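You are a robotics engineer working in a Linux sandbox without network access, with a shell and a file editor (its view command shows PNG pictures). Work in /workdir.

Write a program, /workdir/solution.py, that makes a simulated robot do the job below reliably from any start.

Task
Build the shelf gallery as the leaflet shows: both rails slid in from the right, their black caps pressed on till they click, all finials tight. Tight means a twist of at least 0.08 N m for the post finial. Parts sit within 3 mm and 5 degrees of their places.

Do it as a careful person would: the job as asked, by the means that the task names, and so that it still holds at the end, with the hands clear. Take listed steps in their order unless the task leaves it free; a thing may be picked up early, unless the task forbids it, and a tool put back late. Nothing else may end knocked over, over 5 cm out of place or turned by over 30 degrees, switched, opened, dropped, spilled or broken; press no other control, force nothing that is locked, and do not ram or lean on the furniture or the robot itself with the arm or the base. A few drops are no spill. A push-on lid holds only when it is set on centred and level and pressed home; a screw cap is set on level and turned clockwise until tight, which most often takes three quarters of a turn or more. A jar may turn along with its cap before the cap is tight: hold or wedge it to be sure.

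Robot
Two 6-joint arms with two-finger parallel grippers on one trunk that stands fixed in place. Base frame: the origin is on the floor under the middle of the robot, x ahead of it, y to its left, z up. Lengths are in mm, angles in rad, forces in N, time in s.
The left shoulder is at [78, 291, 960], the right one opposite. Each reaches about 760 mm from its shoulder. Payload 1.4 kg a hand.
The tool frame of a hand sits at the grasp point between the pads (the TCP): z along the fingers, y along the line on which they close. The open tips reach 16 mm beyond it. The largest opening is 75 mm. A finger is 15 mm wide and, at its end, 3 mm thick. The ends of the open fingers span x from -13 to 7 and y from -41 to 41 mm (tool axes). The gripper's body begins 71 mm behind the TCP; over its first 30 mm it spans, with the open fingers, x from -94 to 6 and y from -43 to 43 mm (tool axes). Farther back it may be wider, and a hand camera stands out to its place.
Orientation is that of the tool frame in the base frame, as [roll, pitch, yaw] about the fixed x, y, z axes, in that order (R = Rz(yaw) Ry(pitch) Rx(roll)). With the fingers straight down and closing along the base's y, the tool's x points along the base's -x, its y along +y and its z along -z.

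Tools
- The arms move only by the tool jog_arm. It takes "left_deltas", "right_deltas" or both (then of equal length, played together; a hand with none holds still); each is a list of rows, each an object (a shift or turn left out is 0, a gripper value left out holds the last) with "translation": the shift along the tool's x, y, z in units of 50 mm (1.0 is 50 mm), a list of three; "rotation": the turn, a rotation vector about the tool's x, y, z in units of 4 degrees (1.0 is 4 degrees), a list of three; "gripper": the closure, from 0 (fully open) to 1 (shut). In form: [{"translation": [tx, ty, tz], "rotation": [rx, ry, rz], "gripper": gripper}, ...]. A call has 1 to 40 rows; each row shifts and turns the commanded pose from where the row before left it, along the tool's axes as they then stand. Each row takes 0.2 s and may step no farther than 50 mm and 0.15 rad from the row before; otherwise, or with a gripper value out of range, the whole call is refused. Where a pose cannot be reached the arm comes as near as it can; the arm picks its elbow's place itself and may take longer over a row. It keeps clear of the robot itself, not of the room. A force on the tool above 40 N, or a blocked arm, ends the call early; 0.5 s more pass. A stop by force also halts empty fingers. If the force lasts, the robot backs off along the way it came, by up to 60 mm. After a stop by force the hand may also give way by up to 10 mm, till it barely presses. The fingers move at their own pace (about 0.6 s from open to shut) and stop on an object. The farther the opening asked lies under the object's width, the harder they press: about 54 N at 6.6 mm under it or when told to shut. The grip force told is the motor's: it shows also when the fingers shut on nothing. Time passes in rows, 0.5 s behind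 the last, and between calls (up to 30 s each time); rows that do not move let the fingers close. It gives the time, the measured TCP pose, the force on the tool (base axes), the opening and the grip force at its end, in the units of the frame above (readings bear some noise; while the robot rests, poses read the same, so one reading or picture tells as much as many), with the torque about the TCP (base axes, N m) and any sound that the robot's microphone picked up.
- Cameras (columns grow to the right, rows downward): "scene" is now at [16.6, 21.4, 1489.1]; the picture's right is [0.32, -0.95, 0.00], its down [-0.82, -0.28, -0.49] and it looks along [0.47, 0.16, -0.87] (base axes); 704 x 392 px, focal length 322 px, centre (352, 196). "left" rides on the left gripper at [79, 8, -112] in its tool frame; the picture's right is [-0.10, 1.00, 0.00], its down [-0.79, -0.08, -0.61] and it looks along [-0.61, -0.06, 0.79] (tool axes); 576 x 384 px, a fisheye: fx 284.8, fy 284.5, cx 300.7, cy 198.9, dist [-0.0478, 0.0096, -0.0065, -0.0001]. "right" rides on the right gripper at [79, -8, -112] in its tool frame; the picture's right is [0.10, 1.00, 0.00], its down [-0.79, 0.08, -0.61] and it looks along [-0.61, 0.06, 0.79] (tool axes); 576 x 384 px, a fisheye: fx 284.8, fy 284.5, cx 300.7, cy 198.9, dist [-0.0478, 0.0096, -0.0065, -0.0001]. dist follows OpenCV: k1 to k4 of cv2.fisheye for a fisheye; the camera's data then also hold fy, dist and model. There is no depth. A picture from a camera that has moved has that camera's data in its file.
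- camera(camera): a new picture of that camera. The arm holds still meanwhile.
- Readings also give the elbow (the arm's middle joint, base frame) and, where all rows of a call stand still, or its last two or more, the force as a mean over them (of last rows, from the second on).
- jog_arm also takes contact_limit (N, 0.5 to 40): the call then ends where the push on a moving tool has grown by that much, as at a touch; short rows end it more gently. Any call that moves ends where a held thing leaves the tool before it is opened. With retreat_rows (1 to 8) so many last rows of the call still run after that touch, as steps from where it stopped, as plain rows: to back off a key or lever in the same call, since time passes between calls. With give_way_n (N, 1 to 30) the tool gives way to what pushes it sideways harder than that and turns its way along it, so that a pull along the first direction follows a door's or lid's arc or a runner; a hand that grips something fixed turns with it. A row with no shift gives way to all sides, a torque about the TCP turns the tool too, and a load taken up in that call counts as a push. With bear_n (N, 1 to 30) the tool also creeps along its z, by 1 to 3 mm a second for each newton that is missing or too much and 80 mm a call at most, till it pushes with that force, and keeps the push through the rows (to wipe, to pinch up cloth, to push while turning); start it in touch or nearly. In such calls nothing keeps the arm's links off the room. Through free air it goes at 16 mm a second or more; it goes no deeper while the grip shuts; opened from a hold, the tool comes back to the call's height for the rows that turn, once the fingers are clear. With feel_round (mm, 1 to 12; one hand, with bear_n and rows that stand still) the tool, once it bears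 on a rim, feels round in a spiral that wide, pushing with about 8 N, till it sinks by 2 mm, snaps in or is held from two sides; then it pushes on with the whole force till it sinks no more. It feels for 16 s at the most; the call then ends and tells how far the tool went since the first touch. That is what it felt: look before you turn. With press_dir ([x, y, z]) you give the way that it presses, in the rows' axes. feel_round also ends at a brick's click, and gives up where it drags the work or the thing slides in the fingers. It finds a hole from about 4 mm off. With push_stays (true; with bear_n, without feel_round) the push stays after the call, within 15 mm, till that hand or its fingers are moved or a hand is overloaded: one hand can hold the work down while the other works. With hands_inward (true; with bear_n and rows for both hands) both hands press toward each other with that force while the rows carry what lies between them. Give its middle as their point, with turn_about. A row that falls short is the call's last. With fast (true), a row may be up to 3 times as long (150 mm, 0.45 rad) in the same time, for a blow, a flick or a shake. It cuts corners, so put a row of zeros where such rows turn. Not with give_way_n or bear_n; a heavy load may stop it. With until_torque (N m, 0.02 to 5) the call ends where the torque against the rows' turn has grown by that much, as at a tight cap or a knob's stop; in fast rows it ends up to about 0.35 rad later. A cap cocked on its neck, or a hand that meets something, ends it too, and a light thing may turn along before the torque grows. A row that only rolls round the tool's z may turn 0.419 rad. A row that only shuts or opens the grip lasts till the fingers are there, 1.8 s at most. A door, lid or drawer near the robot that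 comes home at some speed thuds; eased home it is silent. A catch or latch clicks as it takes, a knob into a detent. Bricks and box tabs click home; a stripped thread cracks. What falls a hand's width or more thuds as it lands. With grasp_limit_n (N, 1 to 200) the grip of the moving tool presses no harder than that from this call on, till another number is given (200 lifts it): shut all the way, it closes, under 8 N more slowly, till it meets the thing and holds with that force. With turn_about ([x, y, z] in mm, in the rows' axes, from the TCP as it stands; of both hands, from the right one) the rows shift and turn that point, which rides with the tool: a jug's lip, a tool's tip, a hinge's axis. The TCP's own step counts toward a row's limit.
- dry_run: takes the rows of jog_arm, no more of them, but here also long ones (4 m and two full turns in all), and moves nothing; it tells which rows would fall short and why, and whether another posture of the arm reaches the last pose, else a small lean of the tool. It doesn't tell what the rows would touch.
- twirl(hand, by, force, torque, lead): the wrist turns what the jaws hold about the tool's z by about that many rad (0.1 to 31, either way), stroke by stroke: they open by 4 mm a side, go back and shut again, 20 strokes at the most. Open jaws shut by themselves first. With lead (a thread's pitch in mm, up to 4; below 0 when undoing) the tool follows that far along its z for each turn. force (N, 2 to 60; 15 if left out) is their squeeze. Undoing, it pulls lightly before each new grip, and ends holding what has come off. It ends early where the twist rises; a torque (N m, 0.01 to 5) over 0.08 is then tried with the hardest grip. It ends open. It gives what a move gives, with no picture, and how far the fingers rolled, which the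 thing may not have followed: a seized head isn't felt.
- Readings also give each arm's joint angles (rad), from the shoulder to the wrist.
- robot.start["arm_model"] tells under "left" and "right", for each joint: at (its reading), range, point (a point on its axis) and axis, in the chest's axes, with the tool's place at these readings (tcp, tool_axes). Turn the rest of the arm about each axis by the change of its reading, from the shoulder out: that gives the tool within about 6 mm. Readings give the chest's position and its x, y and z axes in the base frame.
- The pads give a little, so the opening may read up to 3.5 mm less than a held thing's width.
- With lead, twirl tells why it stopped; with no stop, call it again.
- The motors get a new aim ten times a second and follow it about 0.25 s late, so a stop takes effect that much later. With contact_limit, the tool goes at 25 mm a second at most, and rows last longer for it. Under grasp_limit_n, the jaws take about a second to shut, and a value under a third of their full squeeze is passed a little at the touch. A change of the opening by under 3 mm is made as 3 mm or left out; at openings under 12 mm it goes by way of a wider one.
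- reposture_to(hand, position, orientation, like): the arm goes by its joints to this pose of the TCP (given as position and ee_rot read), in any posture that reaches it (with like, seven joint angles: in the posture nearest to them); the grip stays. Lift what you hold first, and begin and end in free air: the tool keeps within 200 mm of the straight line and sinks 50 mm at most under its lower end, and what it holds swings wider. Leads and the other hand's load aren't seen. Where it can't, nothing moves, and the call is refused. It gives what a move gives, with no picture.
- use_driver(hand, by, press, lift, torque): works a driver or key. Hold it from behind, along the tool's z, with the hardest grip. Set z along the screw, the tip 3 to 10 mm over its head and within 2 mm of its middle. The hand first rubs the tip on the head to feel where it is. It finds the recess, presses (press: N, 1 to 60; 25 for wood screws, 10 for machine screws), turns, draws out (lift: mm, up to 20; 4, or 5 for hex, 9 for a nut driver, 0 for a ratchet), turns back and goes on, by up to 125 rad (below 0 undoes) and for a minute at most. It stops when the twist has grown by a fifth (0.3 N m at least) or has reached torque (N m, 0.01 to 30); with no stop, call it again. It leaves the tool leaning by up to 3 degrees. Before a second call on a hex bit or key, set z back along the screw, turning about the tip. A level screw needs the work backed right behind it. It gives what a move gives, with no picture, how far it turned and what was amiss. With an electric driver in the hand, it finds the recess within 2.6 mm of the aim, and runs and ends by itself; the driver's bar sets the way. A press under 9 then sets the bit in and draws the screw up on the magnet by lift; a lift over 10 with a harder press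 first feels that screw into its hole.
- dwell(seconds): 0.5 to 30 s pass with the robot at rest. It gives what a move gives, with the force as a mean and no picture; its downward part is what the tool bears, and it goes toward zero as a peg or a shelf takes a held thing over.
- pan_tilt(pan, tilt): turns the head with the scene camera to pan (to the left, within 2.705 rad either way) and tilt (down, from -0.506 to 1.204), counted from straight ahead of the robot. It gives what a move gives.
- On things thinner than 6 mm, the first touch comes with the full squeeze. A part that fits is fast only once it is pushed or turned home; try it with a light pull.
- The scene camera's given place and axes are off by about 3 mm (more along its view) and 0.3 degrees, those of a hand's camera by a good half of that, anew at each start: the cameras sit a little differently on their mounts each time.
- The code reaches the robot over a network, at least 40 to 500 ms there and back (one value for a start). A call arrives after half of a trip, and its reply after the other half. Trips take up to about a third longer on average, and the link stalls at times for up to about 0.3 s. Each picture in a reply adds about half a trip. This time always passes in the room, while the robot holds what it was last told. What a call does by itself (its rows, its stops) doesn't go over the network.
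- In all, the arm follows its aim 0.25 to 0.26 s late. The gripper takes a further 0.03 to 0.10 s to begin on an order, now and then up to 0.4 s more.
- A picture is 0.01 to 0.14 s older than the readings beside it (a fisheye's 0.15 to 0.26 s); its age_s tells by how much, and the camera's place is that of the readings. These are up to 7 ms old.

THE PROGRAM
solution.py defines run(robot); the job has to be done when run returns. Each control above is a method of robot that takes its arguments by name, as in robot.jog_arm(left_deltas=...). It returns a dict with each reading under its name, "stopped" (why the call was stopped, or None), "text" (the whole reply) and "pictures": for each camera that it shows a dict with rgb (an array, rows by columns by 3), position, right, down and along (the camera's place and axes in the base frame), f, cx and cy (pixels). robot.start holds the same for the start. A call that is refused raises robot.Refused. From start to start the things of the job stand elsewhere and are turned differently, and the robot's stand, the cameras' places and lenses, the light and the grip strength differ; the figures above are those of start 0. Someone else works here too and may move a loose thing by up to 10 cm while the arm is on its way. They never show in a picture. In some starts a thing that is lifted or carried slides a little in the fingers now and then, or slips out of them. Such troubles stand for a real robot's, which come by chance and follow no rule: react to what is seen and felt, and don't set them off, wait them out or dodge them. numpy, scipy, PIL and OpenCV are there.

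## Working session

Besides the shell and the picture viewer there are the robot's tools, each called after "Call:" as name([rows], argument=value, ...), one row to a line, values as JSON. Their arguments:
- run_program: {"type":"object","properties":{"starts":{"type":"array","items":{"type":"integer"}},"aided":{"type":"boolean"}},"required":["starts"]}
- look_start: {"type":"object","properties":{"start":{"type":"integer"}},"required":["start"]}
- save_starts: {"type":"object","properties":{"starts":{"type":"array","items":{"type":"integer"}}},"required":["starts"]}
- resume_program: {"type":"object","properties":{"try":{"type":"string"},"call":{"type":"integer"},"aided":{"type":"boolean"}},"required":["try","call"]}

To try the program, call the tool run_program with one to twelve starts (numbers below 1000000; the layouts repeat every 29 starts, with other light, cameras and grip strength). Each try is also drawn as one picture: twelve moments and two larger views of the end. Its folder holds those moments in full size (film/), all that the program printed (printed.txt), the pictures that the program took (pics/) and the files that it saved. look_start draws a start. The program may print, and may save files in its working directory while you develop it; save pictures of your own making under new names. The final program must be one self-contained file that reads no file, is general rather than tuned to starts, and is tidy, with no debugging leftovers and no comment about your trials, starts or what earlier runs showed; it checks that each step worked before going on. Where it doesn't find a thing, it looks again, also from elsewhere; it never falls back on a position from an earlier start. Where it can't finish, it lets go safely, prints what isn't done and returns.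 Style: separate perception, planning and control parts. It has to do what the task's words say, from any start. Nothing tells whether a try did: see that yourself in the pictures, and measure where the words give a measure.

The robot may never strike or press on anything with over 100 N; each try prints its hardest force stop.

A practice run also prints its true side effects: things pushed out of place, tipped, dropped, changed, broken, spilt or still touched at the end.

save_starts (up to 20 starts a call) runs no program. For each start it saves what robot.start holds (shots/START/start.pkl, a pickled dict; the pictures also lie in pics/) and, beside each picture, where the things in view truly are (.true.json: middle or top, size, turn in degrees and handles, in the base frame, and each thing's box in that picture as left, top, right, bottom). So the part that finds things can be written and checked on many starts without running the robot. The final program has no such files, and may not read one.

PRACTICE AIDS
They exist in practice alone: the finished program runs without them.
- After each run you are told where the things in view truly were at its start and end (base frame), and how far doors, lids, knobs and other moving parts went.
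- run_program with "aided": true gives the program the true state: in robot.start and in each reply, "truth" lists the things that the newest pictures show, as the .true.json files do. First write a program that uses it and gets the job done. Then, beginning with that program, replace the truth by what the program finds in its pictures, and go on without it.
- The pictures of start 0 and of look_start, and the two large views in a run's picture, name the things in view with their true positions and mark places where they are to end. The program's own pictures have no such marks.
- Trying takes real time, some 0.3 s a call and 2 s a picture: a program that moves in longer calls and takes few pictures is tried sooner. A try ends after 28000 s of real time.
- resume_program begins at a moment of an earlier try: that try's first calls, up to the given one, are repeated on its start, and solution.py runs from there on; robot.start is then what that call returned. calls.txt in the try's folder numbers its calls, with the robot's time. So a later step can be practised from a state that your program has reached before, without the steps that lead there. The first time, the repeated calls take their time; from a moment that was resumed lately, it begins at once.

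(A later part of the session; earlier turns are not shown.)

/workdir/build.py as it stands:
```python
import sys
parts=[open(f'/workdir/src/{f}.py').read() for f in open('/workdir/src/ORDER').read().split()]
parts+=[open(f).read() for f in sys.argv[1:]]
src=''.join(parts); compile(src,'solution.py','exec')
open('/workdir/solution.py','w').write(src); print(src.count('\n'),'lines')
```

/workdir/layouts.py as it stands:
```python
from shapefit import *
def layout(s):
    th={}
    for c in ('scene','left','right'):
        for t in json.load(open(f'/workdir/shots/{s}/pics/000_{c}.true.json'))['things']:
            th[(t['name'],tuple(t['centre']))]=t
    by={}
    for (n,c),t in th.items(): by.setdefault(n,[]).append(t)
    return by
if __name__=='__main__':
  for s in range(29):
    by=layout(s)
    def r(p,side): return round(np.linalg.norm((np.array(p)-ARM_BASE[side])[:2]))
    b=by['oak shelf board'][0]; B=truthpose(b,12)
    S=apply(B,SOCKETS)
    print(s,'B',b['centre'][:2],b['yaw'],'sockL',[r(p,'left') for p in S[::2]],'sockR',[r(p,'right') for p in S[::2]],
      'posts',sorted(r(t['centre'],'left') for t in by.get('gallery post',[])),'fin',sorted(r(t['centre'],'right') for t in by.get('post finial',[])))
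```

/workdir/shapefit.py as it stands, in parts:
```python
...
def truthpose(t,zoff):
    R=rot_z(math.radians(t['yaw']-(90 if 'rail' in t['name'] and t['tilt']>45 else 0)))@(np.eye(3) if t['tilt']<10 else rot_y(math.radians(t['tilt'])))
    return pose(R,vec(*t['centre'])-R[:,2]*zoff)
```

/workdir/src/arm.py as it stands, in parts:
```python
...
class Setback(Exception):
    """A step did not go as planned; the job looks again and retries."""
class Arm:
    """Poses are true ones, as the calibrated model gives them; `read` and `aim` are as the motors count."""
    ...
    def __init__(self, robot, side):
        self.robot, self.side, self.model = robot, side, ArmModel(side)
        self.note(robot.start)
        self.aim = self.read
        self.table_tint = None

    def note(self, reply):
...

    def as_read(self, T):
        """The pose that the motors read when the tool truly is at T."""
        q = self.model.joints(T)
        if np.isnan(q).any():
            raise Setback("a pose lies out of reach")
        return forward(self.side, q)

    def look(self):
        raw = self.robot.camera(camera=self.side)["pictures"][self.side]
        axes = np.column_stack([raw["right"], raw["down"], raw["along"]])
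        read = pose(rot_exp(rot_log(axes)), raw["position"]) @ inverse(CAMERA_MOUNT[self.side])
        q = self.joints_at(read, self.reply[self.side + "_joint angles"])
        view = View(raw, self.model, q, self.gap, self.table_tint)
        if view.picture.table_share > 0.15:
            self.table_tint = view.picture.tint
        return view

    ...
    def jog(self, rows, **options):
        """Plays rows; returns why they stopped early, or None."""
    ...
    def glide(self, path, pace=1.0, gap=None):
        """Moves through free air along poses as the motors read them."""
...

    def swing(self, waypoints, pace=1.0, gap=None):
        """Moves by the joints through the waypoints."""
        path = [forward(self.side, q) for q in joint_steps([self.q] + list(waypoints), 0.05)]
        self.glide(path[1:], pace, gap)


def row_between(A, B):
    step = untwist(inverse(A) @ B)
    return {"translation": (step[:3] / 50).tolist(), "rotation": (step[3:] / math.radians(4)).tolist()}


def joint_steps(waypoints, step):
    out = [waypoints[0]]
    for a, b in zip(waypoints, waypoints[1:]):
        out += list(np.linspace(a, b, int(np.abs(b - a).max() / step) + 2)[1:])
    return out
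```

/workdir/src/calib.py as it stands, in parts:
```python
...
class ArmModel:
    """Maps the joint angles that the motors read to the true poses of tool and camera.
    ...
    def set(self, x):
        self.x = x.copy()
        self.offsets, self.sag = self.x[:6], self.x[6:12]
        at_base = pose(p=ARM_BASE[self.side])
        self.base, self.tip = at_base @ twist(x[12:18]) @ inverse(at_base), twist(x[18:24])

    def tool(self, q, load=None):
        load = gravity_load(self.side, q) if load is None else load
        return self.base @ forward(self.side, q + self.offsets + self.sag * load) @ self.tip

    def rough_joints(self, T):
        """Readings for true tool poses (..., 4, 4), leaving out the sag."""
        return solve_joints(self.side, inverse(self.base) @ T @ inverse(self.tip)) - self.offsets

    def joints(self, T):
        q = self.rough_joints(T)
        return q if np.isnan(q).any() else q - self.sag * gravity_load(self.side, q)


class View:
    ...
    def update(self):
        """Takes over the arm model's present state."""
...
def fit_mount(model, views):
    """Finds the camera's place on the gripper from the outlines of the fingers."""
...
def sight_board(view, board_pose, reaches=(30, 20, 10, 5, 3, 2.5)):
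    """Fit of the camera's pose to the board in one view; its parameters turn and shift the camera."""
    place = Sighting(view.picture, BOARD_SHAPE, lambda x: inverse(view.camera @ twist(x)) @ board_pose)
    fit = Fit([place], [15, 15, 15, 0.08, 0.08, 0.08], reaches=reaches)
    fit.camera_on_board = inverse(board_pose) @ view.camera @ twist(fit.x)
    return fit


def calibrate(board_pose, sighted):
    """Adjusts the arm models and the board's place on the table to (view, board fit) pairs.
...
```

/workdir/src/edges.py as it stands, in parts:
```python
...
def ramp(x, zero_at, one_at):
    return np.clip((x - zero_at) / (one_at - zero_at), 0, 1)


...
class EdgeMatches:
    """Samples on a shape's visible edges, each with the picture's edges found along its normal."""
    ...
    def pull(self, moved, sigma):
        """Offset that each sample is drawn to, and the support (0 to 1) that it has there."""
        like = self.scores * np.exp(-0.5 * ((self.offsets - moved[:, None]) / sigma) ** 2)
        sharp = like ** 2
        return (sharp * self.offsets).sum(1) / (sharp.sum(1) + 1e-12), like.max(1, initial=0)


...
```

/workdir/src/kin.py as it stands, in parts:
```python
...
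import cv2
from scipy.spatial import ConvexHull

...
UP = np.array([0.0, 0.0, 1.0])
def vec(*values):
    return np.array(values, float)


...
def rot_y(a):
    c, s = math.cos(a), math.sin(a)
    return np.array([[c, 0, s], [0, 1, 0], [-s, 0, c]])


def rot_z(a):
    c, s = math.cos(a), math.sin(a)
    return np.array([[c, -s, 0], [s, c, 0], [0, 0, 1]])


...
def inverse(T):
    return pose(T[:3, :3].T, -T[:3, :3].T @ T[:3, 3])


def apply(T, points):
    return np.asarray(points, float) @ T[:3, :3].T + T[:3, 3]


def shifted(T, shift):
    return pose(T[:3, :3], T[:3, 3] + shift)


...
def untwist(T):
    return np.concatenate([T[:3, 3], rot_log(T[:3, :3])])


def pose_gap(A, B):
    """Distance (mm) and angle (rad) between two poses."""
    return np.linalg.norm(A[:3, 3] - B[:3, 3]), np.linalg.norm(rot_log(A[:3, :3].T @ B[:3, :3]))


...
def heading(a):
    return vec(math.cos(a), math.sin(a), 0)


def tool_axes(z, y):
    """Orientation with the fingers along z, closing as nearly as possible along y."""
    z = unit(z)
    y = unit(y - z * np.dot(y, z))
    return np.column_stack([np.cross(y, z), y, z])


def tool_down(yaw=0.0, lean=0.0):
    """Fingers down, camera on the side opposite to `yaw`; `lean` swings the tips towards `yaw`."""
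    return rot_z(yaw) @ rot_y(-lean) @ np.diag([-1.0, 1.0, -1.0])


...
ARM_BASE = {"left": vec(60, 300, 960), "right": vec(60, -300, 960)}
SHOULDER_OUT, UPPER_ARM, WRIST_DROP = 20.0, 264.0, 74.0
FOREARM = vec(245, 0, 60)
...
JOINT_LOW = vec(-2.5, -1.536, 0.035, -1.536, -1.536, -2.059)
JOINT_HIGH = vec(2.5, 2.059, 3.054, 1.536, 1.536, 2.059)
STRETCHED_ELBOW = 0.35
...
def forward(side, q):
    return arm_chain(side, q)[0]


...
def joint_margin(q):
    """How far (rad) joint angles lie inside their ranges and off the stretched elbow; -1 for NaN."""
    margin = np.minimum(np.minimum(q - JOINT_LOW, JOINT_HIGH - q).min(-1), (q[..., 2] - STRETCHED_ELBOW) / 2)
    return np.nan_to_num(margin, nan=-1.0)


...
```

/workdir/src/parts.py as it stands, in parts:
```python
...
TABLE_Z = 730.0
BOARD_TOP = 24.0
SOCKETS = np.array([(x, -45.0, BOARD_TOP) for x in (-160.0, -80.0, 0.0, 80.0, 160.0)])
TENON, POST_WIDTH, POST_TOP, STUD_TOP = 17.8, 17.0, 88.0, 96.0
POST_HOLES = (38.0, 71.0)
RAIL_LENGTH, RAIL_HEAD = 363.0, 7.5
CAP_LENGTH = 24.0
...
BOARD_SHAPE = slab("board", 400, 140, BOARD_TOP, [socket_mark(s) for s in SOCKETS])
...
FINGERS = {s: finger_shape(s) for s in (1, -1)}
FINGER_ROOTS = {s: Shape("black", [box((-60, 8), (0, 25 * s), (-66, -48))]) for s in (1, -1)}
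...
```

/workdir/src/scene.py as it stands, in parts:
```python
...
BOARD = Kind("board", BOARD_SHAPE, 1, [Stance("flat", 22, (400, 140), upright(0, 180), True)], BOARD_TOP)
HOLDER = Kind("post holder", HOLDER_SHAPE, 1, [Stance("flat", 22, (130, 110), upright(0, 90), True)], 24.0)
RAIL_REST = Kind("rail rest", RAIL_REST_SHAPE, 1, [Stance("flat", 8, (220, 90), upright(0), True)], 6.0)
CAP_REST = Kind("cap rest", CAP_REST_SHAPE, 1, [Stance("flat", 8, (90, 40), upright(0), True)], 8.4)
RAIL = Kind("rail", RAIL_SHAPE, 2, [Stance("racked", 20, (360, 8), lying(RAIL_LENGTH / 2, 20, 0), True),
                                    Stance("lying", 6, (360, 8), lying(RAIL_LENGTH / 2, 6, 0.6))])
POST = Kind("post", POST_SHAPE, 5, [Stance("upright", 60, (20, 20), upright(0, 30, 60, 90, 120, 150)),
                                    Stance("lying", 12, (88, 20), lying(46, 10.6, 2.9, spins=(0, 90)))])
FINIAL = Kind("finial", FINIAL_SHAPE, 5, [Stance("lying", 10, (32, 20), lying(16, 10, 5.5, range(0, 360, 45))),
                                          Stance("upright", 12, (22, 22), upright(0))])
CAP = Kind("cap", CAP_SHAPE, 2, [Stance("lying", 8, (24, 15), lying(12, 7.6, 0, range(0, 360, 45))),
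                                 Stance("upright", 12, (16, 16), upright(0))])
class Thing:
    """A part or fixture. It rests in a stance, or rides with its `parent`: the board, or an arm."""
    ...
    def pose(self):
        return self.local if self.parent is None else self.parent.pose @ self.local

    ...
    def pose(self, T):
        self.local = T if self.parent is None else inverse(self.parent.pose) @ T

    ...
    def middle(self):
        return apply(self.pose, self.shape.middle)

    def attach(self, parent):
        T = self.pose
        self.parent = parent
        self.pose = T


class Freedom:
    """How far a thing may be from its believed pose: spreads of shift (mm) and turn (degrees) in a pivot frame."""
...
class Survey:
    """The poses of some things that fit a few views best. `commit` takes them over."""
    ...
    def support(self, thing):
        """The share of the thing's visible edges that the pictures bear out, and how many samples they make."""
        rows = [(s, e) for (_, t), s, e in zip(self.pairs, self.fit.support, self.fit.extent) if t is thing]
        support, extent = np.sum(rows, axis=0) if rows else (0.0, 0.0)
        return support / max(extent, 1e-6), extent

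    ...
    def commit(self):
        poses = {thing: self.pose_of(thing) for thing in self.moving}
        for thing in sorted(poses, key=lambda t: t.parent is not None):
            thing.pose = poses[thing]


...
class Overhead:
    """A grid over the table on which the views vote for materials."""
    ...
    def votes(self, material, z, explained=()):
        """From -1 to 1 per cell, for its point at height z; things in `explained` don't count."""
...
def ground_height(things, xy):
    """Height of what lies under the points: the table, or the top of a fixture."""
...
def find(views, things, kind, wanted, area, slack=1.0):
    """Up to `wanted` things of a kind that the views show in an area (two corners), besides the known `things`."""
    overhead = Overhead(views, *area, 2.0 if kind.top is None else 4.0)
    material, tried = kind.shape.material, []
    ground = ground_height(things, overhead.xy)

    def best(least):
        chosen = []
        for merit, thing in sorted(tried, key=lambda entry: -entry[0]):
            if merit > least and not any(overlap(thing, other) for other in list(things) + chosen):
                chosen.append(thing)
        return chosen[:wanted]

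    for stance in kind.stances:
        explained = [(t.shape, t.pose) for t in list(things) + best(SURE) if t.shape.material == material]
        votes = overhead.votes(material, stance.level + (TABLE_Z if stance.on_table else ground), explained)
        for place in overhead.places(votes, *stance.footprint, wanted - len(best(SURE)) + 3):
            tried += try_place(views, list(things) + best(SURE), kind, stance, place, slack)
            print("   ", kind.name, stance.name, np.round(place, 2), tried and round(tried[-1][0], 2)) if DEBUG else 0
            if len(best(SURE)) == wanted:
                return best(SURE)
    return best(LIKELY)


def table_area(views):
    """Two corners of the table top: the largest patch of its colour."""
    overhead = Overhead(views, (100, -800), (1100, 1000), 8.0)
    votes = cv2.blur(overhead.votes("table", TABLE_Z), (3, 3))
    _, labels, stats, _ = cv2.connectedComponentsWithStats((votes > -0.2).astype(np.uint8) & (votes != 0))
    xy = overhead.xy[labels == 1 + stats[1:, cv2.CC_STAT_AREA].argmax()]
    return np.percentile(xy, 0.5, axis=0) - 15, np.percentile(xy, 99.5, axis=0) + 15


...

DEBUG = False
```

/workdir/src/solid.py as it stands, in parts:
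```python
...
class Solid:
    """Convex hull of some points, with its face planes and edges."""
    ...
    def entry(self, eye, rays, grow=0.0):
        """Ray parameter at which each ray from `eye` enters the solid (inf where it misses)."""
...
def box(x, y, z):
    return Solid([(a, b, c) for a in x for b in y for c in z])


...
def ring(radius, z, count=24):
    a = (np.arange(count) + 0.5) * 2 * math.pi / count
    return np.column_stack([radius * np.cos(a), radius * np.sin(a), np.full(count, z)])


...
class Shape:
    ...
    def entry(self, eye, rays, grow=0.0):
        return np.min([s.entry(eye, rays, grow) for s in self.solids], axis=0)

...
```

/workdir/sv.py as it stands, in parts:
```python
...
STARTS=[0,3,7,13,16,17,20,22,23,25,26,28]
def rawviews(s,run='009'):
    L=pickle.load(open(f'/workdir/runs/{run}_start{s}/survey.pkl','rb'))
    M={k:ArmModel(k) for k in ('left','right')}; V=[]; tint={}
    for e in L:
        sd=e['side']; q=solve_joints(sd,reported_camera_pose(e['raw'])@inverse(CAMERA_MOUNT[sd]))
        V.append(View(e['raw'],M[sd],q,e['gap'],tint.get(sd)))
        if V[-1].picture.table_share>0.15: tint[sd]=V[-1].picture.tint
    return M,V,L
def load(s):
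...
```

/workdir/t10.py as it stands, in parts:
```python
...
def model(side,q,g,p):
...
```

```bash
cd /workdir && python - <<'E'
import re
s=open('src/scene.py').read()
s=s.replace('''            print("   ", kind.name, stance.name, np.round(place, 2), tried and round(tried[-1][0], 2)) if DEBUG else 0\n''','').replace('\n\nDEBUG = False\n','')
s=s.rstrip('\n')+'''


class Clutter:
    """Height map of what stands on the table besides the kit. The leaflet leans away from the robot."""

    CELL, SLOPE, HIGHEST = 6.0, 1.4, 270.0

    def __init__(self, views, things, area):
        self.low = area[0] + 45
        overhead = Overhead(views, self.low, area[1] - 45, self.CELL)
        foreign = overhead.votes("table", TABLE_Z, [(t.shape, t.pose) for t in things]) < -0.6
        foreign = cv2.morphologyEx(foreign.astype(np.uint8), cv2.MORPH_OPEN, np.ones((9, 9), np.uint8))
        foreign[-1] = 1
        behind = np.maximum.accumulate(cv2.dilate(foreign, np.ones((5, 5), np.uint8)), axis=0)
        self.heights = TABLE_Z + np.minimum(np.cumsum(behind, axis=0) * self.CELL * self.SLOPE, self.HIGHEST)

    def height(self, xy):
        cell = np.clip(((xy - self.low) / self.CELL).round().astype(int), 0, np.array(self.heights.shape) - 1)
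        return self.heights[cell[..., 0], cell[..., 1]]
'''
open('src/scene.py','w').write(s)
E
cat > src/room.py <<'E'


# ----------------------------------------------------------------------------
# Planning: clearances, and routes between postures
# ----------------------------------------------------------------------------
def beads_along(*heights_and_radii):
    """Balls (x, y, z, radius) on a part's axis, which stand in for it in clearance checks."""
    return np.array([(0, 0, z, r) for z, r in heights_and_radii], float)


BEADS = {POST: beads_along((7, 7.5), (19, 14), *[(z, 11) for z in (31, 43, 55, 67, 79)], (91, 5)),
         FINIAL: beads_along((7, 11), (22.6, 9.2)),
         CAP: beads_along((7, 8), (17, 8)),
         RAIL: beads_along((4, 8), *[(z, 4.5) for z in np.arange(15, RAIL_LENGTH, 8)])}
FINGER_SOLIDS = FINGERS[1].solids + FINGER_ROOTS[1].solids
CAMERA_BODY = Solid([(x, y, z) for x, z in ((96, -100), (110, -118), (76, -145), (62, -126)) for y in (-30, 30)])
HAND_SOLIDS = [box((-94, 8), (-48, 48), (-125, -66)), box((-84, -4), (-40, 40), (-200, -125)),
               box((0, 80), (-22, 22), (-150, -112)), CAMERA_BODY]
FINGER_PROBES = np.array([(x, y, z) for z, back, thick in ((16, -4.4, 3), (8, -9.5, 4), (0, -15, 5.4), (-11, -24.4, 7.2),
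                                                           (-24, -31, 13), (-37, -38, 18), (-50, -60, 25))
                          for x in (7, back) for y in (0, thick)])
HAND_PROBES = np.vstack([s.corners for s in HAND_SOLIDS] +
                        [[(x, y, -66) for x in (-94, -60, -26, 8) for y in (-48, -16, 16, 48)]])
HAND_BEADS = vec((-65, 0, -95, 58), (-20, 0, -95, 58), (40, 0, -130, 30), (86, 0, -122, 38))
LINK_RADIUS = 50.0
ROBOT_BLOCKS = [(pose(p=vec(40, 0, 815)), vec(123, 453, 33)), (pose(p=vec(0, 0, 1200)), vec(50, 50, 360))] + \
               [(pose(p=base - 35 * UP), vec(52, 52, 80)) for base in ARM_BASE.values()]


def carried(T, points):
    """Points (k, 3) under each of the poses (n, 4, 4)."""
    return points @ T[..., :3, :3].swapaxes(-1, -2) + T[..., None, :3, 3]


def placed_beads(T, beads):
    points = carried(T, beads[:, :3])
    return np.concatenate([points, np.broadcast_to(beads[:, 3:], points.shape[:-1] + (1,))], -1)


def bead_gap(a, b):
    """Least distance between the balls a (n, k, 4) and the balls b (m, 4), for each n."""
    square = (a[..., :3] ** 2).sum(-1)[..., None] + (b[:, :3] ** 2).sum(-1) - 2 * a[..., :3] @ b[:, :3].T
    return (np.sqrt(np.maximum(square, 0)) - a[..., 3:] - b[:, 3]).min((1, 2), initial=1e3)


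def link_beads(side, q):
    """Balls along the forearm and the wrist, for postures (n, 6)."""
    def limb(length, angle):
        return length * np.column_stack([np.sin(angle) * np.cos(q[:, 0]), np.sin(angle) * np.sin(q[:, 0]), np.cos(angle)])
    elbow = ARM_BASE[side] + limb(SHOULDER_OUT, math.pi / 2 + 0 * q[:, 0]) + limb(UPPER_ARM, q[:, 1])
    wrist = elbow + limb(math.hypot(*FOREARM), q[:, 1] + q[:, 2] - math.atan2(FOREARM[2], FOREARM[0]))
    centre = wrist + limb(WRIST_DROP, q[:, 1:4].sum(1))
    points = np.stack([elbow + t * (wrist - elbow) for t in (0, 0.25, 0.5, 0.75, 1)] + [centre], 1)
    return np.concatenate([points, np.full(points.shape[:2] + (1,), LINK_RADIUS)], -1)


class Room:
    """What one arm has to keep clear of: things, clutter, the table, the robot and, if given, the other arm."""

    TIP_LEEWAY = 4.0

    def __init__(self, model, things, clutter, other=None):
        self.model, self.clutter = model, clutter
        self.blocks = list(ROBOT_BLOCKS)
        beads = [np.zeros((0, 4))]
        for thing in things:
            if thing.kind in BEADS:
                beads.append(placed_beads(thing.pose, BEADS[thing.kind]))
            else:
                self.blocks += [(thing.pose @ pose(p=s.middle), np.ptp(s.corners, axis=0) / 2) for s in thing.shape.solids]
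        self.other = np.zeros((0, 4))
        if other is not None:
            fingers = [(x, s * (other.gap / 2 + y), z, r) for s in (1, -1)
                       for x, y, z, r in ((0, 2, 8, 10), (-8, 3, -10, 18), (-20, 10, -42, 32))]
            self.other = np.vstack([placed_beads(other.pose, np.vstack([HAND_BEADS, fingers])),
                                    link_beads(other.side, other.q[None] + other.model.offsets)[0]])
        self.beads = np.vstack(beads + [self.other])

    def above_ground(self, points):
        """Distance of points from the table, the clutter, the fixtures and the robot's stand."""
        gap = points[..., 2] - self.clutter.height(points[..., :2])
        for T, half in self.blocks:
            out = np.abs(apply(inverse(T), points)) - half
            gap = np.minimum(gap, np.linalg.norm(np.maximum(out, 0), axis=-1) + np.minimum(out.max(-1), 0))
        return gap

    def hand_clearance(self, tools, gap):
        """Room around the hand at tool poses (n, 4, 4); the fingertips count as a little farther off the ground."""
        probes = np.vstack([FINGER_PROBES * vec(1, s, 1) + vec(0, s * gap / 2, 0) for s in (1, -1)] + [HAND_PROBES])
        clear = (self.above_ground(carried(tools, probes)) + self.TIP_LEEWAY * (probes[:, 2] > 4)).min(1)
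        at = tools[:, :3, 3]
        near = self.beads[np.linalg.norm(self.beads[:, :3] - np.clip(self.beads[:, :3], at.min(0), at.max(0)), axis=1) < 280]
        local = (near[:, :3] - at[:, None]) @ tools[:, :3, :3]
        folded = np.stack([local[..., 0], np.abs(local[..., 1]) - gap / 2, local[..., 2]], -1)
        distance = np.min([s.distance(folded) for s in FINGER_SOLIDS] + [s.distance(local) for s in HAND_SOLIDS], axis=0)
        return np.minimum(clear, (distance - near[:, 3]).min(1, initial=1e3))

    def part_clearance(self, kind, poses):
        beads = placed_beads(poses, BEADS[kind])
        return np.minimum((self.above_ground(beads[..., :3]) - beads[..., 3]).min(1), bead_gap(beads, self.beads))

    def link_clearance(self, q):
        return bead_gap(link_beads(self.model.side, q + self.model.offsets), self.other)

    def clearance(self, q, gap, held=None):
        """Room around the arm and what it holds, at postures (n, 6)."""
        tools = np.array([self.model.tool(one, 0.0) for one in q])
        clear = np.minimum(self.hand_clearance(tools, gap), self.link_clearance(q))
        return clear if held is None else np.minimum(clear, self.part_clearance(held.kind, tools @ held.local))


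JOINT_LEVERS = vec(450, 450, 350, 220, 160, 130)
TRAVEL_CLEARANCE = 25.0


def joint_steps(waypoints, step):
    out = [waypoints[0]]
    for a, b in zip(waypoints, waypoints[1:]):
        out += list(np.linspace(a, b, int(np.abs(b - a).max() / step) + 2)[1:])
    return np.array(out)


def postures_above(model, q):
    """Postures with the tool turned as at q, but higher and, where need be, nearer to the robot."""
    T = model.tool(q)
    found = []
    for rise in (25, 70, 130, 200):
        tools = np.array([shifted(T, rise * UP - back * heading(q[0])) for back in range(0, 200, 20)])
        postures = model.rough_joints(tools)
        found += list(postures[joint_margin(postures) > 0.04][:1])
    back = np.array([shifted(T, -d * T[:3, 2]) for d in (40, 100)])
    return found + [p for p in model.rough_joints(back) if joint_margin(p) > 0.04]


def hub_postures(model):
    tools = [pose(tool_down(bearing + turn, 0.25), ARM_BASE[model.side] + 370 * heading(bearing) + 20 * UP)
             for bearing in np.radians(np.arange(-60, 61, 30)) for turn in (-1.3, 0, 1.3)]
    return [q for q in model.rough_joints(np.array(tools)) if joint_margin(q) > 0.04]


def plan_route(room, start, goal, gap, held=None):
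    """Waypoints (postures) of a short way from start to goal that keeps clear, or None."""
    nodes = np.array([start, goal] + postures_above(room.model, start) + postures_above(room.model, goal) +
                     hub_postures(room.model))
    cost = np.linalg.norm((nodes[:, None] - nodes) * JOINT_LEVERS, axis=-1) + 30
    at_ends = room.clearance(nodes[:2], gap, held)
    checked = set()
    for _ in range(150):
        _, previous = dijkstra(cost, indices=0, return_predecessors=True)
        if previous[1] < 0:
            break
        chain = [1]
        while chain[0] != 0:
            chain.insert(0, previous[chain[0]])
        for edge in zip(chain, chain[1:]):
            if edge not in checked:
                path = joint_steps(nodes[list(edge)], 0.025)
                from_ends = np.linalg.norm((path[:, None] - nodes[:2]) * JOINT_LEVERS, axis=-1)
                needed = np.minimum((at_ends - 2.5 + 0.08 * from_ends).min(1), TRAVEL_CLEARANCE)
                if (room.clearance(path, gap, held) < needed).any():
                    cost[edge] = np.inf
                    break
                checked.add(edge)
        else:
            return list(nodes[chain[1:]])
    return None
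E
cat > src/grasp.py <<'E'


# ----------------------------------------------------------------------------
# Planning: grasps, and chains of grasps that bring a part to its place
# ----------------------------------------------------------------------------
class Grasps:
    """Tool poses in a part's frame: for each grasp, its copies under the part's symmetry."""

    def __init__(self, entries, spins):
        turns = np.array([pose(rot_z(a)) for a in np.radians(spins)])
        self.tools = turns[None] @ np.array([entry[0] for entry in entries])[:, None]
        self.widths, self.costs = (np.array([entry[k] for entry in entries]) for k in (1, 2))


def across(height, pitch, depth, spin=0):
    """The fingers close across the axis at `height`, with that point `depth` beyond the TCP."""
    return pose(tool_down(math.radians(spin), math.radians(pitch)), UP * height) @ pose(p=-UP * depth)


def end_to_end(middle, depth, flip):
    return pose(tool_axes(vec(1, 0, 0), UP * flip), vec(-depth, 0, middle))


ALL_ROUND = range(0, 360, 8)
GRASPS = {
    POST: Grasps([(across(height, pitch, depth, spin), POST_WIDTH, cost) for spin in (0, 90) for pitch in range(-84, 85, 6)
                  for height, depth, cost in ((64, 0, 0.0), (76, 0, 0.3), (66, 8, 0.6), (80, 10, 2.0))], (0, 180)),
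    FINIAL: Grasps([(across(8, pitch, depth), 20.4, cost) for pitch in range(-150, 151, 6)
                    for depth, cost in ((5, 0.0), (9.5, 0.5))] +
                   [(end_to_end(16, 9, flip), 31.8, 2.0) for flip in (1, -1)], ALL_ROUND),
    CAP: Grasps([(across(14, pitch, depth), 15.2, cost) for pitch in range(-174, 181, 6)
                 for depth, cost in ((6, 0.0), (10, 0.5))] +
                [(end_to_end(12, 10, flip), CAP_LENGTH, 2.0) for flip in (1, -1)], ALL_ROUND),
    RAIL: Grasps([(across(height, side * pitch, depth), 7.8, cost + extra) for side in (1, -1) for pitch in range(48, 133, 7)
                  for height, cost in ((176, 0.0), (146, 1.0), (206, 1.5)) for depth, extra in ((5, 0.0), (11, 1.0))],
                 ALL_ROUND)}
FINGER_ROOM = 16.0
APPROACH = 35.0
HOP_COST = 4.0


def with_approach(tools):
    """Tool poses (..., 4, 4), those from which the fingers close in on them, and those a little above."""
    back, above = tools.copy(), tools.copy()
    back[..., :3, 3] -= APPROACH * tools[..., :3, 2]
    above[..., 2, 3] += 20
    return [tools, back, above]


def rate_tools(room, stages, gap):
    """Cost of taking the tool through stages (each n poses); inf where it can't be done."""
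    margin = np.min([joint_margin(room.model.rough_joints(tools)) for tools in stages], axis=0)
    cost = np.full(len(margin), np.inf)
    index, clear = np.flatnonzero(margin > 0.025), np.inf
    for tools in stages:
        if len(index):
            clear = np.minimum(clear, room.hand_clearance(tools[index], gap))
            index, clear = index[clear > 3], clear[clear > 3]
    if len(index):
        axes = stages[0][index, :3, :3]
        cost[index] = (4 * ramp(margin[index], 0.3, 0) ** 2 + 4 * ramp(clear, 12, 3) ** 2 +
                       1.5 * (1 + axes[:, 2, 2]) + 4 * axes[:, 2, 1] ** 2)
    return cost


def rate_grasps(room, grasps, poses, stages=with_approach):
    """Cost of each grasp's copies, for a part that passes through the poses."""
    cost = np.full(grasps.tools.shape[:2], np.inf)
    tools = poses[0] @ grasps.tools
    for width in np.unique(grasps.widths):
        mask = (grasps.widths == width)[:, None] & (tools[..., 2, 2] < -0.1)
        passed = stages(tools[mask]) + [T @ grasps.tools[mask] for T in poses[1:]]
        cost[mask] = rate_tools(room, passed, width + FINGER_ROOM)
    return cost


class Hop:
    """One arm takes a part with the tool at `grasp` in the part's frame, and brings the part to `target`."""

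    def __init__(self, side, grasp, width, target, stance, cost):
        self.side, self.grasp, self.width, self.target, self.stance, self.cost = side, grasp, width, target, stance, cost


def plan_hop(rooms, thing, goal_costs, resting_places):
    """The first hop of the cheapest chain to the goal, or None.

    `goal_costs` holds each arm's costs of the grasps there; `resting_places()` yields (pose, stance) pairs."""
    grasps = GRASPS[thing.kind]
    here = {side: rate_grasps(room, grasps, [thing.pose]) for side, room in rooms.items()}
    nowhere = np.full(grasps.tools.shape[:2], np.inf)
    places = [(thing.pose, thing.stance), (None, None)]
    costs = [[here[side].min(1) for side in rooms], [goal_costs.get(side, nowhere).min(1) for side in rooms]]
    if np.min(np.sum(costs, axis=0) + grasps.costs) > 1.5 * HOP_COST:
        for T, stance in resting_places():
            places.append((T, stance))
            costs.append([rate_grasps(room, grasps, [T]).min(1) for room in rooms.values()])
    costs = np.array(costs) + grasps.costs / 2
    edges = np.array([(one + costs).min((1, 2)) for one in costs]) + HOP_COST
    edges[:, 2:] += [1.5 * (stance.name == "upright" and thing.kind is POST) for _, stance in places[2:]]
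    total, following = dijkstra(edges.T, indices=1, return_predecessors=True)
    if not np.isfinite(total[0]):
        return None
    arm, grasp = np.unravel_index((costs[0] + costs[following[0]]).argmin(), costs[0].shape)
    side = list(rooms)[arm]
    return Hop(side, grasps.tools[grasp, here[side][grasp].argmin()], grasps.widths[grasp], *places[following[0]], total[0])


STAGING_AIMS = [(370, 0), (330, 170), (330, -170), (450, 330), (450, -330)]


def resting_places(thing, things, clutter, area):
    """Poses in which a part may be set down, free on the table or on the rail rest, near a few handy spots."""
    others = [t for t in things if t is not thing]
    room = Room(None, others, clutter)
    xy = np.stack(np.meshgrid(np.arange(max(area[0][0] + 55, 250), 620, 12.0), np.arange(-480, 480, 12.0)), -1).reshape(-1, 2)
    ground = ground_height([t for t in others if t.kind is RAIL_REST], xy)
    free = np.linalg.norm(xy[:, None] - room.beads[:, :2], axis=-1).min(1, initial=100.0)
    for radius in (90, 75, 60, 45, 30, 15):
        around = xy[:, None] + ring(radius, 0, 16)[:, :2]
        uneven = np.maximum(ground_height(others, around), clutter.height(around)) != ground[:, None]
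        free[uneven.any(1)] = np.minimum(free, radius - 15)[uneven.any(1)]
    free[ground_height(others, xy) != ground] = 0
    for aim in STAGING_AIMS:
        k = (np.linalg.norm(xy - aim, axis=1) - 3 * np.minimum(free, 70) + 1e4 * (free < 25)).argmin()
        for stance in thing.kind.stances:
            for turn in np.radians(np.arange(0, 360, 30)) if stance.name == "lying" or thing.kind is POST else [0.0]:
                for local in stance.poses[:2 if thing.kind is POST and stance.name == "lying" else 1]:
                    T = pose(rot_z(turn), vec(*xy[k], ground[k])) @ local
                    if not stance.on_table and room.part_clearance(thing.kind, shifted(T, 12 * UP)[None])[0] > 6:
                        yield T, stance
E
python - <<'E'
s=open('/workdir/src/kin.py').read()
s=s.replace("from scipy.spatial import ConvexHull","from scipy.sparse.csgraph import dijkstra\nfrom scipy.spatial import ConvexHull")
open('/workdir/src/kin.py','w').write(s)
s=open('/workdir/src/arm.py').read()
s=s[:s.index('\n\ndef joint_steps')]
open('/workdir/src/arm.py','w').write(s)
E
echo "kin cam solid edges parts calib scene room grasp arm" > src/ORDER
cat > wl.py <<'E'
from layouts import *
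class FlatClutter:
    def __init__(s,x): s.x=x
    def height(s,xy): return TABLE_Z+np.clip((xy[...,0]-s.x)*1.4,0,270)*(np.abs(xy[...,1]-s.y)<230)
KINDS={'oak shelf board':(BOARD,12),'post holder':(HOLDER,12),'rail rest':(RAIL_REST,10),'end cap rest':(CAP_REST,5),'gallery rail':(RAIL,181.5),'gallery post':(POST,48),'post finial':(FINIAL,16),'rail end cap':(CAP,12)}
def world(s):
    by=layout(s); things=[]
    for n,(kind,z) in KINDS.items():
        for t in by.get(n,[]):
            T=truthpose(t,z); st=kind.stances[0]
            if kind.top is None:
                ly=abs(T[2,2])<0.5; st=[x for x in kind.stances if (x.name=='upright')!=ly][0]
                if ly: T[:3,:3]=rot_z(math.atan2(T[1,2],T[0,2]))@rot_y(math.acos(T[2,2]))
            things.append(Thing(kind,T,st))
    B=things[0].pose; c=FlatClutter(apply(B,BOARD_SHAPE.corners)[:,0].max()+10); c.y=B[1,3]
    front=min(t.middle[0] for t in things)-45
    return things,c,(vec(front-15,-600),vec(front+715,700))
E
cat > t24.py <<'E'
from wl import *
import time
M={k:ArmModel(k) for k in ('left','right')}
def desc(T):
    z=T[:3,2]; x=T[:3,0]; lean=math.degrees(math.acos(-z[2])); return '%s%.0f'%('+' if x[2]<=0.01 else '-',lean)
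for s in map(int,sys.argv[1].split(',')):
    things,cl,area=world(s); B=things[0].pose; line=f'{s}:'; t0=time.time()
    order=sorted(range(5),key=lambda k:apply(B,SOCKETS[k])[1])
    def chain(th,goalposes,line):
        for n in range(4):
            rooms={k:Room(M[k],[t for t in things if t is not th],cl) for k in M}
            gc={k:rate_grasps(rooms[k],GRASPS[th.kind],goalposes) for k in M}
            h=plan_hop(rooms,th,gc,lambda:resting_places(th,things,cl,area))
            if h is None: line+=' NONE(%d,%d)'%tuple(th.middle[:2]); break
            line+=(' ' if n==0 else '>')+h.side[0]+desc(th.pose@h.grasp)+('(%.0f)'%h.cost if n==0 else '')
            if h.target is None: break
            th.pose=h.target; th.stance=h.stance; line+=h.stance.name[0]
        th.pose=goalposes[0]; return line
    posts=sorted([t for t in things if t.kind is POST],key=lambda t:np.linalg.norm(t.middle-ARM_BASE['left']))
    for k,th in zip(order,posts): line=chain(th,[B@pose(p=SOCKETS[k]-UP*TENON)],line)
    line+=' |R'
    for h,th in zip(POST_HOLES,[t for t in things if t.kind is RAIL]):
        T=B@pose(rot_y(-math.pi/2),vec(176,-45,24-TENON+h)); line=chain(th,[shifted(T,B[:3,0]*365),shifted(T,B[:3,0]*200)],line); th.pose=T
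    line+=' |C'
    for h,th in zip(POST_HOLES,[t for t in things if t.kind is CAP]):
        T=B@pose(rot_y(-math.pi/2),vec(-170,-45,24-TENON+h)); line=chain(th,[shifted(T,-B[:3,0]*25),shifted(T,-B[:3,0]*14)],line); th.pose=T
    line+=' |F'
    fins=sorted([t for t in things if t.kind is FINIAL],key=lambda t:np.linalg.norm(t.middle-ARM_BASE['right']))
    for k,th in zip(order,fins): line=chain(th,[B@pose(p=SOCKETS[k]+UP*(STUD_TOP-TENON))],line)
    print(line,'%.0fs'%(time.time()-t0),flush=True)
E
time python t24.py 0,7
```

```text
0: l+30(4) l+18(4) l+12(4) l+30(4) l+60(13)u>l+0 |R r+28(5) r+14(4) |C l+16(6) l+16(5) |F r-36(8) r+0(14)l>r-12 r+6(15)l>r-12 r+6(15)l>r-12 NONE(686,-158) 42s
7: r+24(4) l+12(4) l+21(16)u>l+0 l-6(4) l+36(5) |R r+21(6) r+7(5) |C l-12(5) l+0(4) |F r-36(8) r-12(8) r-12(8) r-12(8) r-12(8) 13s
real	0m55.822s
user	0m53.243s
sys	0m1.398s
```

```bash
cd /workdir && python - <<'E'
s=open('src/arm.py').read()
s=s.replace('''        self.aim = self.read
        self.table_tint = None
''','''        self.aim, self.bias = self.read, np.zeros(6)
        self.table_tint, self.held = None, None
''')
a=s.index('    def as_read'); b=s.index('    def look')
s=s[:a]+'''    def joints_for(self, T):
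        q = self.model.joints(T)
        if joint_margin(q) < -0.02:
            raise Setback("a pose lies out of reach")
        return q

    def aim_for(self, q):
        """The pose to command for a posture, with the bias that friction and load call for."""
        low = np.maximum(JOINT_LOW + 0.005, vec(-9, -9, STRETCHED_ELBOW - 0.06, -9, -9, -9))
        return forward(self.side, np.clip(q + self.bias, low, JOINT_HIGH - 0.005))

'''+s[b:]
a=s.index('    def swing'); b=s.index('def row_between')
s=s[:a]+'''    def swing(self, waypoints, pace=1.0, gap=None):
        """Moves by the joints through the waypoints."""
        self.bias = np.zeros(6)
        self.glide([self.aim_for(q) for q in joint_steps([self.q] + list(waypoints), 0.05)[1:]], pace, gap)

    def move(self, T, pace=0.5, gap=None):
        """Moves in a straight line to a true pose."""
        self.glide([self.aim_for(self.joints_for(T))], pace, gap)

    def settle(self, T, tolerance=0.8, tries=6):
        """Moves to a true pose and works off what friction leaves, till within `tolerance` mm of it."""
        q = self.joints_for(T)
        for attempt in range(tries + 1):
            self.glide([self.aim_for(q)], 0.5)
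            off, turn = pose_gap(self.pose, T)
            if max(off, 100 * turn) < tolerance:
                break
            self.bias = np.clip(self.bias + 0.7 * (q - self.q), -0.04, 0.04)
        return off

    def grip(self, force=200.0):
        self.jog([{"gripper": 1.0}], grasp_limit_n=force)

    def open(self, gap):
        self.jog([{"gripper": 1 - gap / self.OPEN}])


'''+s[b:]
open('src/arm.py','w').write(s)

s=open('src/calib.py').read()
s+='''

def calibrate_on_board(views, guesses):
    """Calibrates the arms on the board, which lies near one of the guessed poses. Returns its pose, or None."""
    def sound(sighted):
        return [(view, fit) for view, fit in sighted if fit.share > 0.6 and fit.extent[0] > 60]

    rated = [(T, [(view, sight_board(view, T)) for view in views]) for T in guesses]
    board, sighted = max(rated, key=lambda entry: sum(fit.support[0] * fit.share for _, fit in entry[1]))
    for _ in range(2):
        if min(sum(view.model.side == side for view, _ in sound(sighted)) for side in ARM_BASE) < 3:
            return None
        board, _ = calibrate(board, sound(sighted))
        for view in views:
            view.update()
        sighted = [(view, sight_board(view, board, (8, 4, 2.5))) for view in views]
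    return board
'''
open('src/calib.py','w').write(s)

s=open('src/scene.py').read()
s=s.replace('''def table_area(views):''','''def board_guesses(views):
    """Rough poses of the board, either way round, from views of arms that aren't calibrated yet."""
    overhead = Overhead(views, (150, -500), (950, 700), 4.0)
    places = overhead.places(overhead.votes("board", TABLE_Z + BOARD_TOP), *BOARD.stances[0].footprint, 1)
    return [pose(rot_z(turn), vec(x, y, TABLE_Z)) @ local for _, x, y, turn in places for local in BOARD.stances[0].poses]


def table_area(views):''')
open('src/scene.py','w').write(s)
E
cat > t25.py <<'E'
from sv import *
import time
W=pickle.load(open('worlds.pkl','rb'))
for s in STARTS:
    t=time.time(); M,V,L=rawviews(s)
    for k in M: fit_mount(M[k],[v for v in V if v.model.side==k][:4]); M[k].calibrated=True
    for v in V: v.update()
    G=board_guesses(V); B=calibrate_on_board(V,G); ref=W[s]['things'][0][1]
    print(s,np.round(min((pose_gap(g,ref) for g in G),key=lambda a:a[1]),3),np.round(pose_gap(B,ref),4),'%.0fs'%(time.time()-t),flush=True)
E
python t25.py
```

```text
0 [14.415  0.032] [0.159 0.   ] 2s
3 [27.71   0.051] [0.19 0.  ] 2s
7 [27.066  0.021] [0.378 0.   ] 2s
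13 [10.17  0.07] [0.13 0.  ] 2s
16 [5.195 0.062] [0.03 0.  ] 2s
17 [9.678 0.06 ] [0.099 0.   ] 2s
20 [11.431  0.012] [0.113 0.001] 2s
22 [13.417  0.009] [0.191 0.   ] 2s
23 [9.452 0.016] [0.066 0.001] 2s
25 [6.874 0.047] [0.281 0.001] 2s
26 [9.229 0.016] [0.117 0.001] 2s
28 [2.831 0.124] [0.087 0.001] 2s
```

```bash
cd /workdir && cat > src/bench.py <<'E'


# ----------------------------------------------------------------------------
# Control: both arms at the table, looking and travelling
# ----------------------------------------------------------------------------
def stand(x, y, z, yaw, lean):
    return pose(tool_down(math.radians(yaw), math.radians(lean)), vec(x, y, z))


PARKING = {"left": stand(260, 470, 990, 35, 5), "right": stand(260, -470, 990, -35, 5)}
LOOKOUTS = {"left": [stand(*p) for p in ((330, 200, 930, -15, 25), (300, 80, 900, -10, 0), (450, 130, 890, -50, 20),
                                         (540, 250, 900, -60, 40), (590, 400, 900, 0, 45), (480, 360, 890, 50, 15),
                                         (420, 570, 900, 20, 30), (290, 480, 900, 45, 0), (270, 320, 900, -5, 0))],
            "right": [stand(*p) for p in ((350, -80, 930, 25, 25), (300, -110, 900, 10, 0), (440, 0, 890, 60, 30),
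                                          (540, -130, 900, 60, 40), (590, -230, 900, 0, 45), (470, -150, 890, -35, 15),
                                          (430, -360, 900, 70, 30), (380, -330, 900, 5, 15))]}


class Bench:
    """The arms, and what is known of the things on the table."""

    def __init__(self, robot):
        self.robot = robot
        self.arms = {side: Arm(robot, side) for side in ARM_BASE}
        self.things, self.board, self.area, self.clutter = [], None, None, None

    def other(self, arm):
        return self.arms["left" if arm.side == "right" else "right"]

    def survey(self):
        """Looks over the table with both hand cameras, calibrates the arms on the board and finds the kit."""
        views = []
        for arm in self.arms.values():
            self.other(arm).swing([self.other(arm).joints_for(PARKING[self.other(arm).side])])
            own = []
            for T in LOOKOUTS[arm.side]:
                arm.swing([arm.joints_for(T)])
                own.append(arm.look())
            fit_mount(arm.model, own[:4])
            arm.model.calibrated = True
            views += own
        for view in views:
            view.update()
        board = calibrate_on_board(views, board_guesses(views))
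        if board is None:
            raise Setback("the board is not to be seen")
        for arm in self.arms.values():
            arm.note(arm.reply)
        self.board = Thing(BOARD, board, BOARD.stances[0])
        self.things, self.area = [self.board], table_area(views)
        for kind in (HOLDER, RAIL_REST, CAP_REST, RAIL, POST, FINIAL, CAP):
            self.things += find(views, self.things, kind, kind.count, self.area)
        self.clutter = Clutter(views, self.things, self.area)

    def room(self, arm, without=(), alone=False):
        things = [t for t in self.things if t not in without and t is not arm.held]
        return Room(arm.model, things, self.clutter, None if alone else self.other(arm))

    def travel(self, arm, T, gap=None):
        """Brings the tool to T by a clear route; an empty hand changes its opening to `gap` on the way."""
        goal = arm.joints_for(T)
        widest = max(arm.gap, gap or 0)
        route = plan_route(self.room(arm), arm.q, goal, widest, arm.held)
        if route is None:
            raise Setback("no clear way for the %s arm" % arm.side)
        arm.swing(route, 1.0 if arm.held is None else 0.7, gap)

    def park(self, arm):
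        if pose_gap(arm.pose, PARKING[arm.side])[0] > 25:
            self.travel(arm, PARKING[arm.side])
E
echo "kin cam solid edges parts calib scene room grasp arm bench" > src/ORDER
cat > x/util.py <<'E'

import pickle,os
np.set_printoptions(precision=2,suppress=True,linewidth=200)
def save_state(b,name):
    idx={t:k for k,t in enumerate(b.things)}
    th=[(t.kind.name,t.local,t.stance and t.stance.name,None if t.parent is None else (idx[t.parent] if t.parent in idx else t.parent.side)) for t in b.things]
    pickle.dump(dict(things=th,area=b.area,cl=b.clutter.__dict__,arms={s:dict(x=a.model.x,mount=a.model.mount,aim=a.aim,bias=a.bias,tint=a.table_tint) for s,a in b.arms.items()}),open(name,'wb'))
def load_state(b,name):
    d=pickle.load(open(name,'rb')); K={k.name:k for k in (BOARD,HOLDER,RAIL_REST,CAP_REST,RAIL,POST,FINIAL,CAP)}
    b.things=[Thing(K[n],T,next((s for s in K[n].stances if s.name==st),None)) for n,T,st,_ in d['things']]
    for t,(_,_,_,p) in zip(b.things,d['things']):
        if p is not None: t.parent=b.things[p] if isinstance(p,int) else b.arms[p]
        if isinstance(p,str): b.arms[p].held=t
    b.board=b.things[0]; b.area=d['area']; b.clutter=Clutter.__new__(Clutter); b.clutter.__dict__.update(d['cl'])
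    for s,a in b.arms.items():
        e=d['arms'][s]; a.model.set(e['x']); a.model.mount=e['mount']; a.model.calibrated=True; a.note(a.reply); a.aim=e['aim']; a.bias=e['bias']; a.table_tint=e['tint']
def d6(A,B):
    x=untwist(inverse(A)@B); return np.concatenate([x[:3],np.degrees(x[3:])])
_n=[0]
def snap(view,things,name):
    from PIL import Image
    s=2; im=cv2.resize(np.clip(view.picture.rgb*1.15,0,255).astype('u1'),None,fx=s,fy=s,interpolation=cv2.INTER_CUBIC)
    for t in things:
        m=EdgeMatches(view.picture,t.shape,view.from_base@t.pose,[(o.shape,view.from_base@o.pose) for o in things if o is not t],2.5,3.0)
        for p,w in zip(m.uv,m.pull(np.zeros(len(m.uv)),1.0)[1]):
            cv2.circle(im,tuple(np.round(((p+.5)*s-.5)*16).astype(int).tolist()),14,(0,255,0) if w>0.3 else (255,0,0),-1,cv2.LINE_AA,4)
    _n[0]+=1; Image.fromarray(im[::-1,::-1]).save(f'my_{_n[0]:03d}_{name}.jpg',quality=90)
E
cat > x/e1.py <<'E'

def run(robot):
    b=Bench(robot); b.survey(); b.park(b.arms['right']); save_state(b,'s0.pkl'); print('t',b.arms['right'].reply['time'],[t.kind.name[0] for t in b.things])
    arm=b.arms['left']; board=b.board
    order=sorted(range(5),key=lambda k:apply(board.pose,SOCKETS[k])[1])
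    posts=sorted([t for t in b.things if t.kind is POST],key=lambda t:np.linalg.norm(t.middle-ARM_BASE['left']))
    for n,(k,post) in enumerate(list(zip(order,posts))[:3]):
        rooms={'left':b.room(arm,[post],True)}
        seat=pose(p=SOCKETS[k]-UP*TENON)
        gc={'left':rate_grasps(rooms['left'],GRASPS[POST],[board.pose@seat])}
        hop=plan_hop(rooms,post,gc,lambda:[])
        T=post.pose@hop.grasp
        b.travel(arm,shifted(T,-APPROACH*T[:3,2]),hop.width+FINGER_ROOM)
        v=arm.look(); old=post.pose
        S=Survey([v],[Freedom(post,(4,4,1),(0.7,0.7,4))],b.things); S.commit(); print('pre',S.support(post),d6(old,post.pose)); snap(v,b.things,'pre')
        T=post.pose@hop.grasp; print('settle',arm.settle(T,1.2))
        arm.grip(); print('gap',arm.gap,arm.reply['left_finger_force'],d6(T,arm.pose))
        post.attach(arm); arm.held=post
        arm.move(shifted(T,30*UP)); v=arm.look(); old=post.pose
        S=Survey([v],[Freedom(post,(2,1,2),(0.5,2,0.5),arm.pose)],b.things); S.commit(); print('inhand',S.support(post),d6(old,post.pose),np.sqrt(np.diag(S.fit.covariance))*[1,1,1,57,57,57]); snap(v,b.things,'inhand')
        cands=[board.pose@seat@pose(rot_z(a)) for a in (0,math.pi)]
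        c=rate_tools(rooms['left'],with_approach(np.array([G@inverse(post.local) for G in cands])),33); seat=inverse(board.pose)@cands[int(c.argmin())]
        tool=lambda h:shifted(board.pose@seat@inverse(post.local),h*UP)
        b.travel(arm,tool(TENON+20))
        for h in (TENON+12,TENON+4):
            print('settle',arm.settle(tool(h)))
            v=arm.look(); oldb,oldp=board.pose,post.pose
            S=Survey([v],[Freedom(board,(2,2,1.5),(0.3,0.3,0.3),board.pose@seat),Freedom(post,(1,0.5,1),(0.3,1,0.3),arm.pose)],b.things); S.commit()
            print('over',S.support(board),S.support(post),d6(oldb@seat,board.pose@seat),d6(oldp,post.pose),'rel',d6(board.pose@seat,post.pose)); snap(v,b.things,'over')
        print('settle',arm.settle(tool(TENON+3),0.6),d6(board.pose@seat,post.pose))
        down=(arm.pose[:3,:3].T@-UP).tolist()
        if n==0:
            arm.move(tool(-4),0.2); print('plain',d6(board.pose@seat,post.pose),arm.force)
        else:
            arm.jog([{}]*10,bear_n=10,feel_round=3,press_dir=down); print(arm.reply['text']); print('feel',d6(board.pose@seat,post.pose),arm.force)
        arm.jog([{}]*15,bear_n=20,press_dir=down); print(arm.reply['text']); print('bear',d6(board.pose@seat,post.pose),arm.force)
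        arm.jog([{}]*2); print('after',d6(board.pose@seat,post.pose),arm.force)
        v=arm.look(); snap(v,b.things,'in')
        arm.open(33); print('open',d6(board.pose@seat,post.pose),arm.force); arm.held=None; post.attach(board); post.local=seat
        arm.aim=arm.read; arm.bias*=0; T=shifted(arm.pose,-APPROACH*arm.pose[:3,2]); arm.move(T); print('back',d6(T,arm.pose))
        v=arm.look(); S=Survey([v],[Freedom(board,(2,2,1.5),(0.3,0.3,0.3),board.pose@seat),Freedom(post,(1,1,3),(1,1,1))],b.things); S.commit(); print('seated',S.support(post),d6(seat,post.local)); snap(v,b.things,'seated')
    b.park(arm)
E
python build.py x/util.py x/e1.py
```

```text
1647 lines
```

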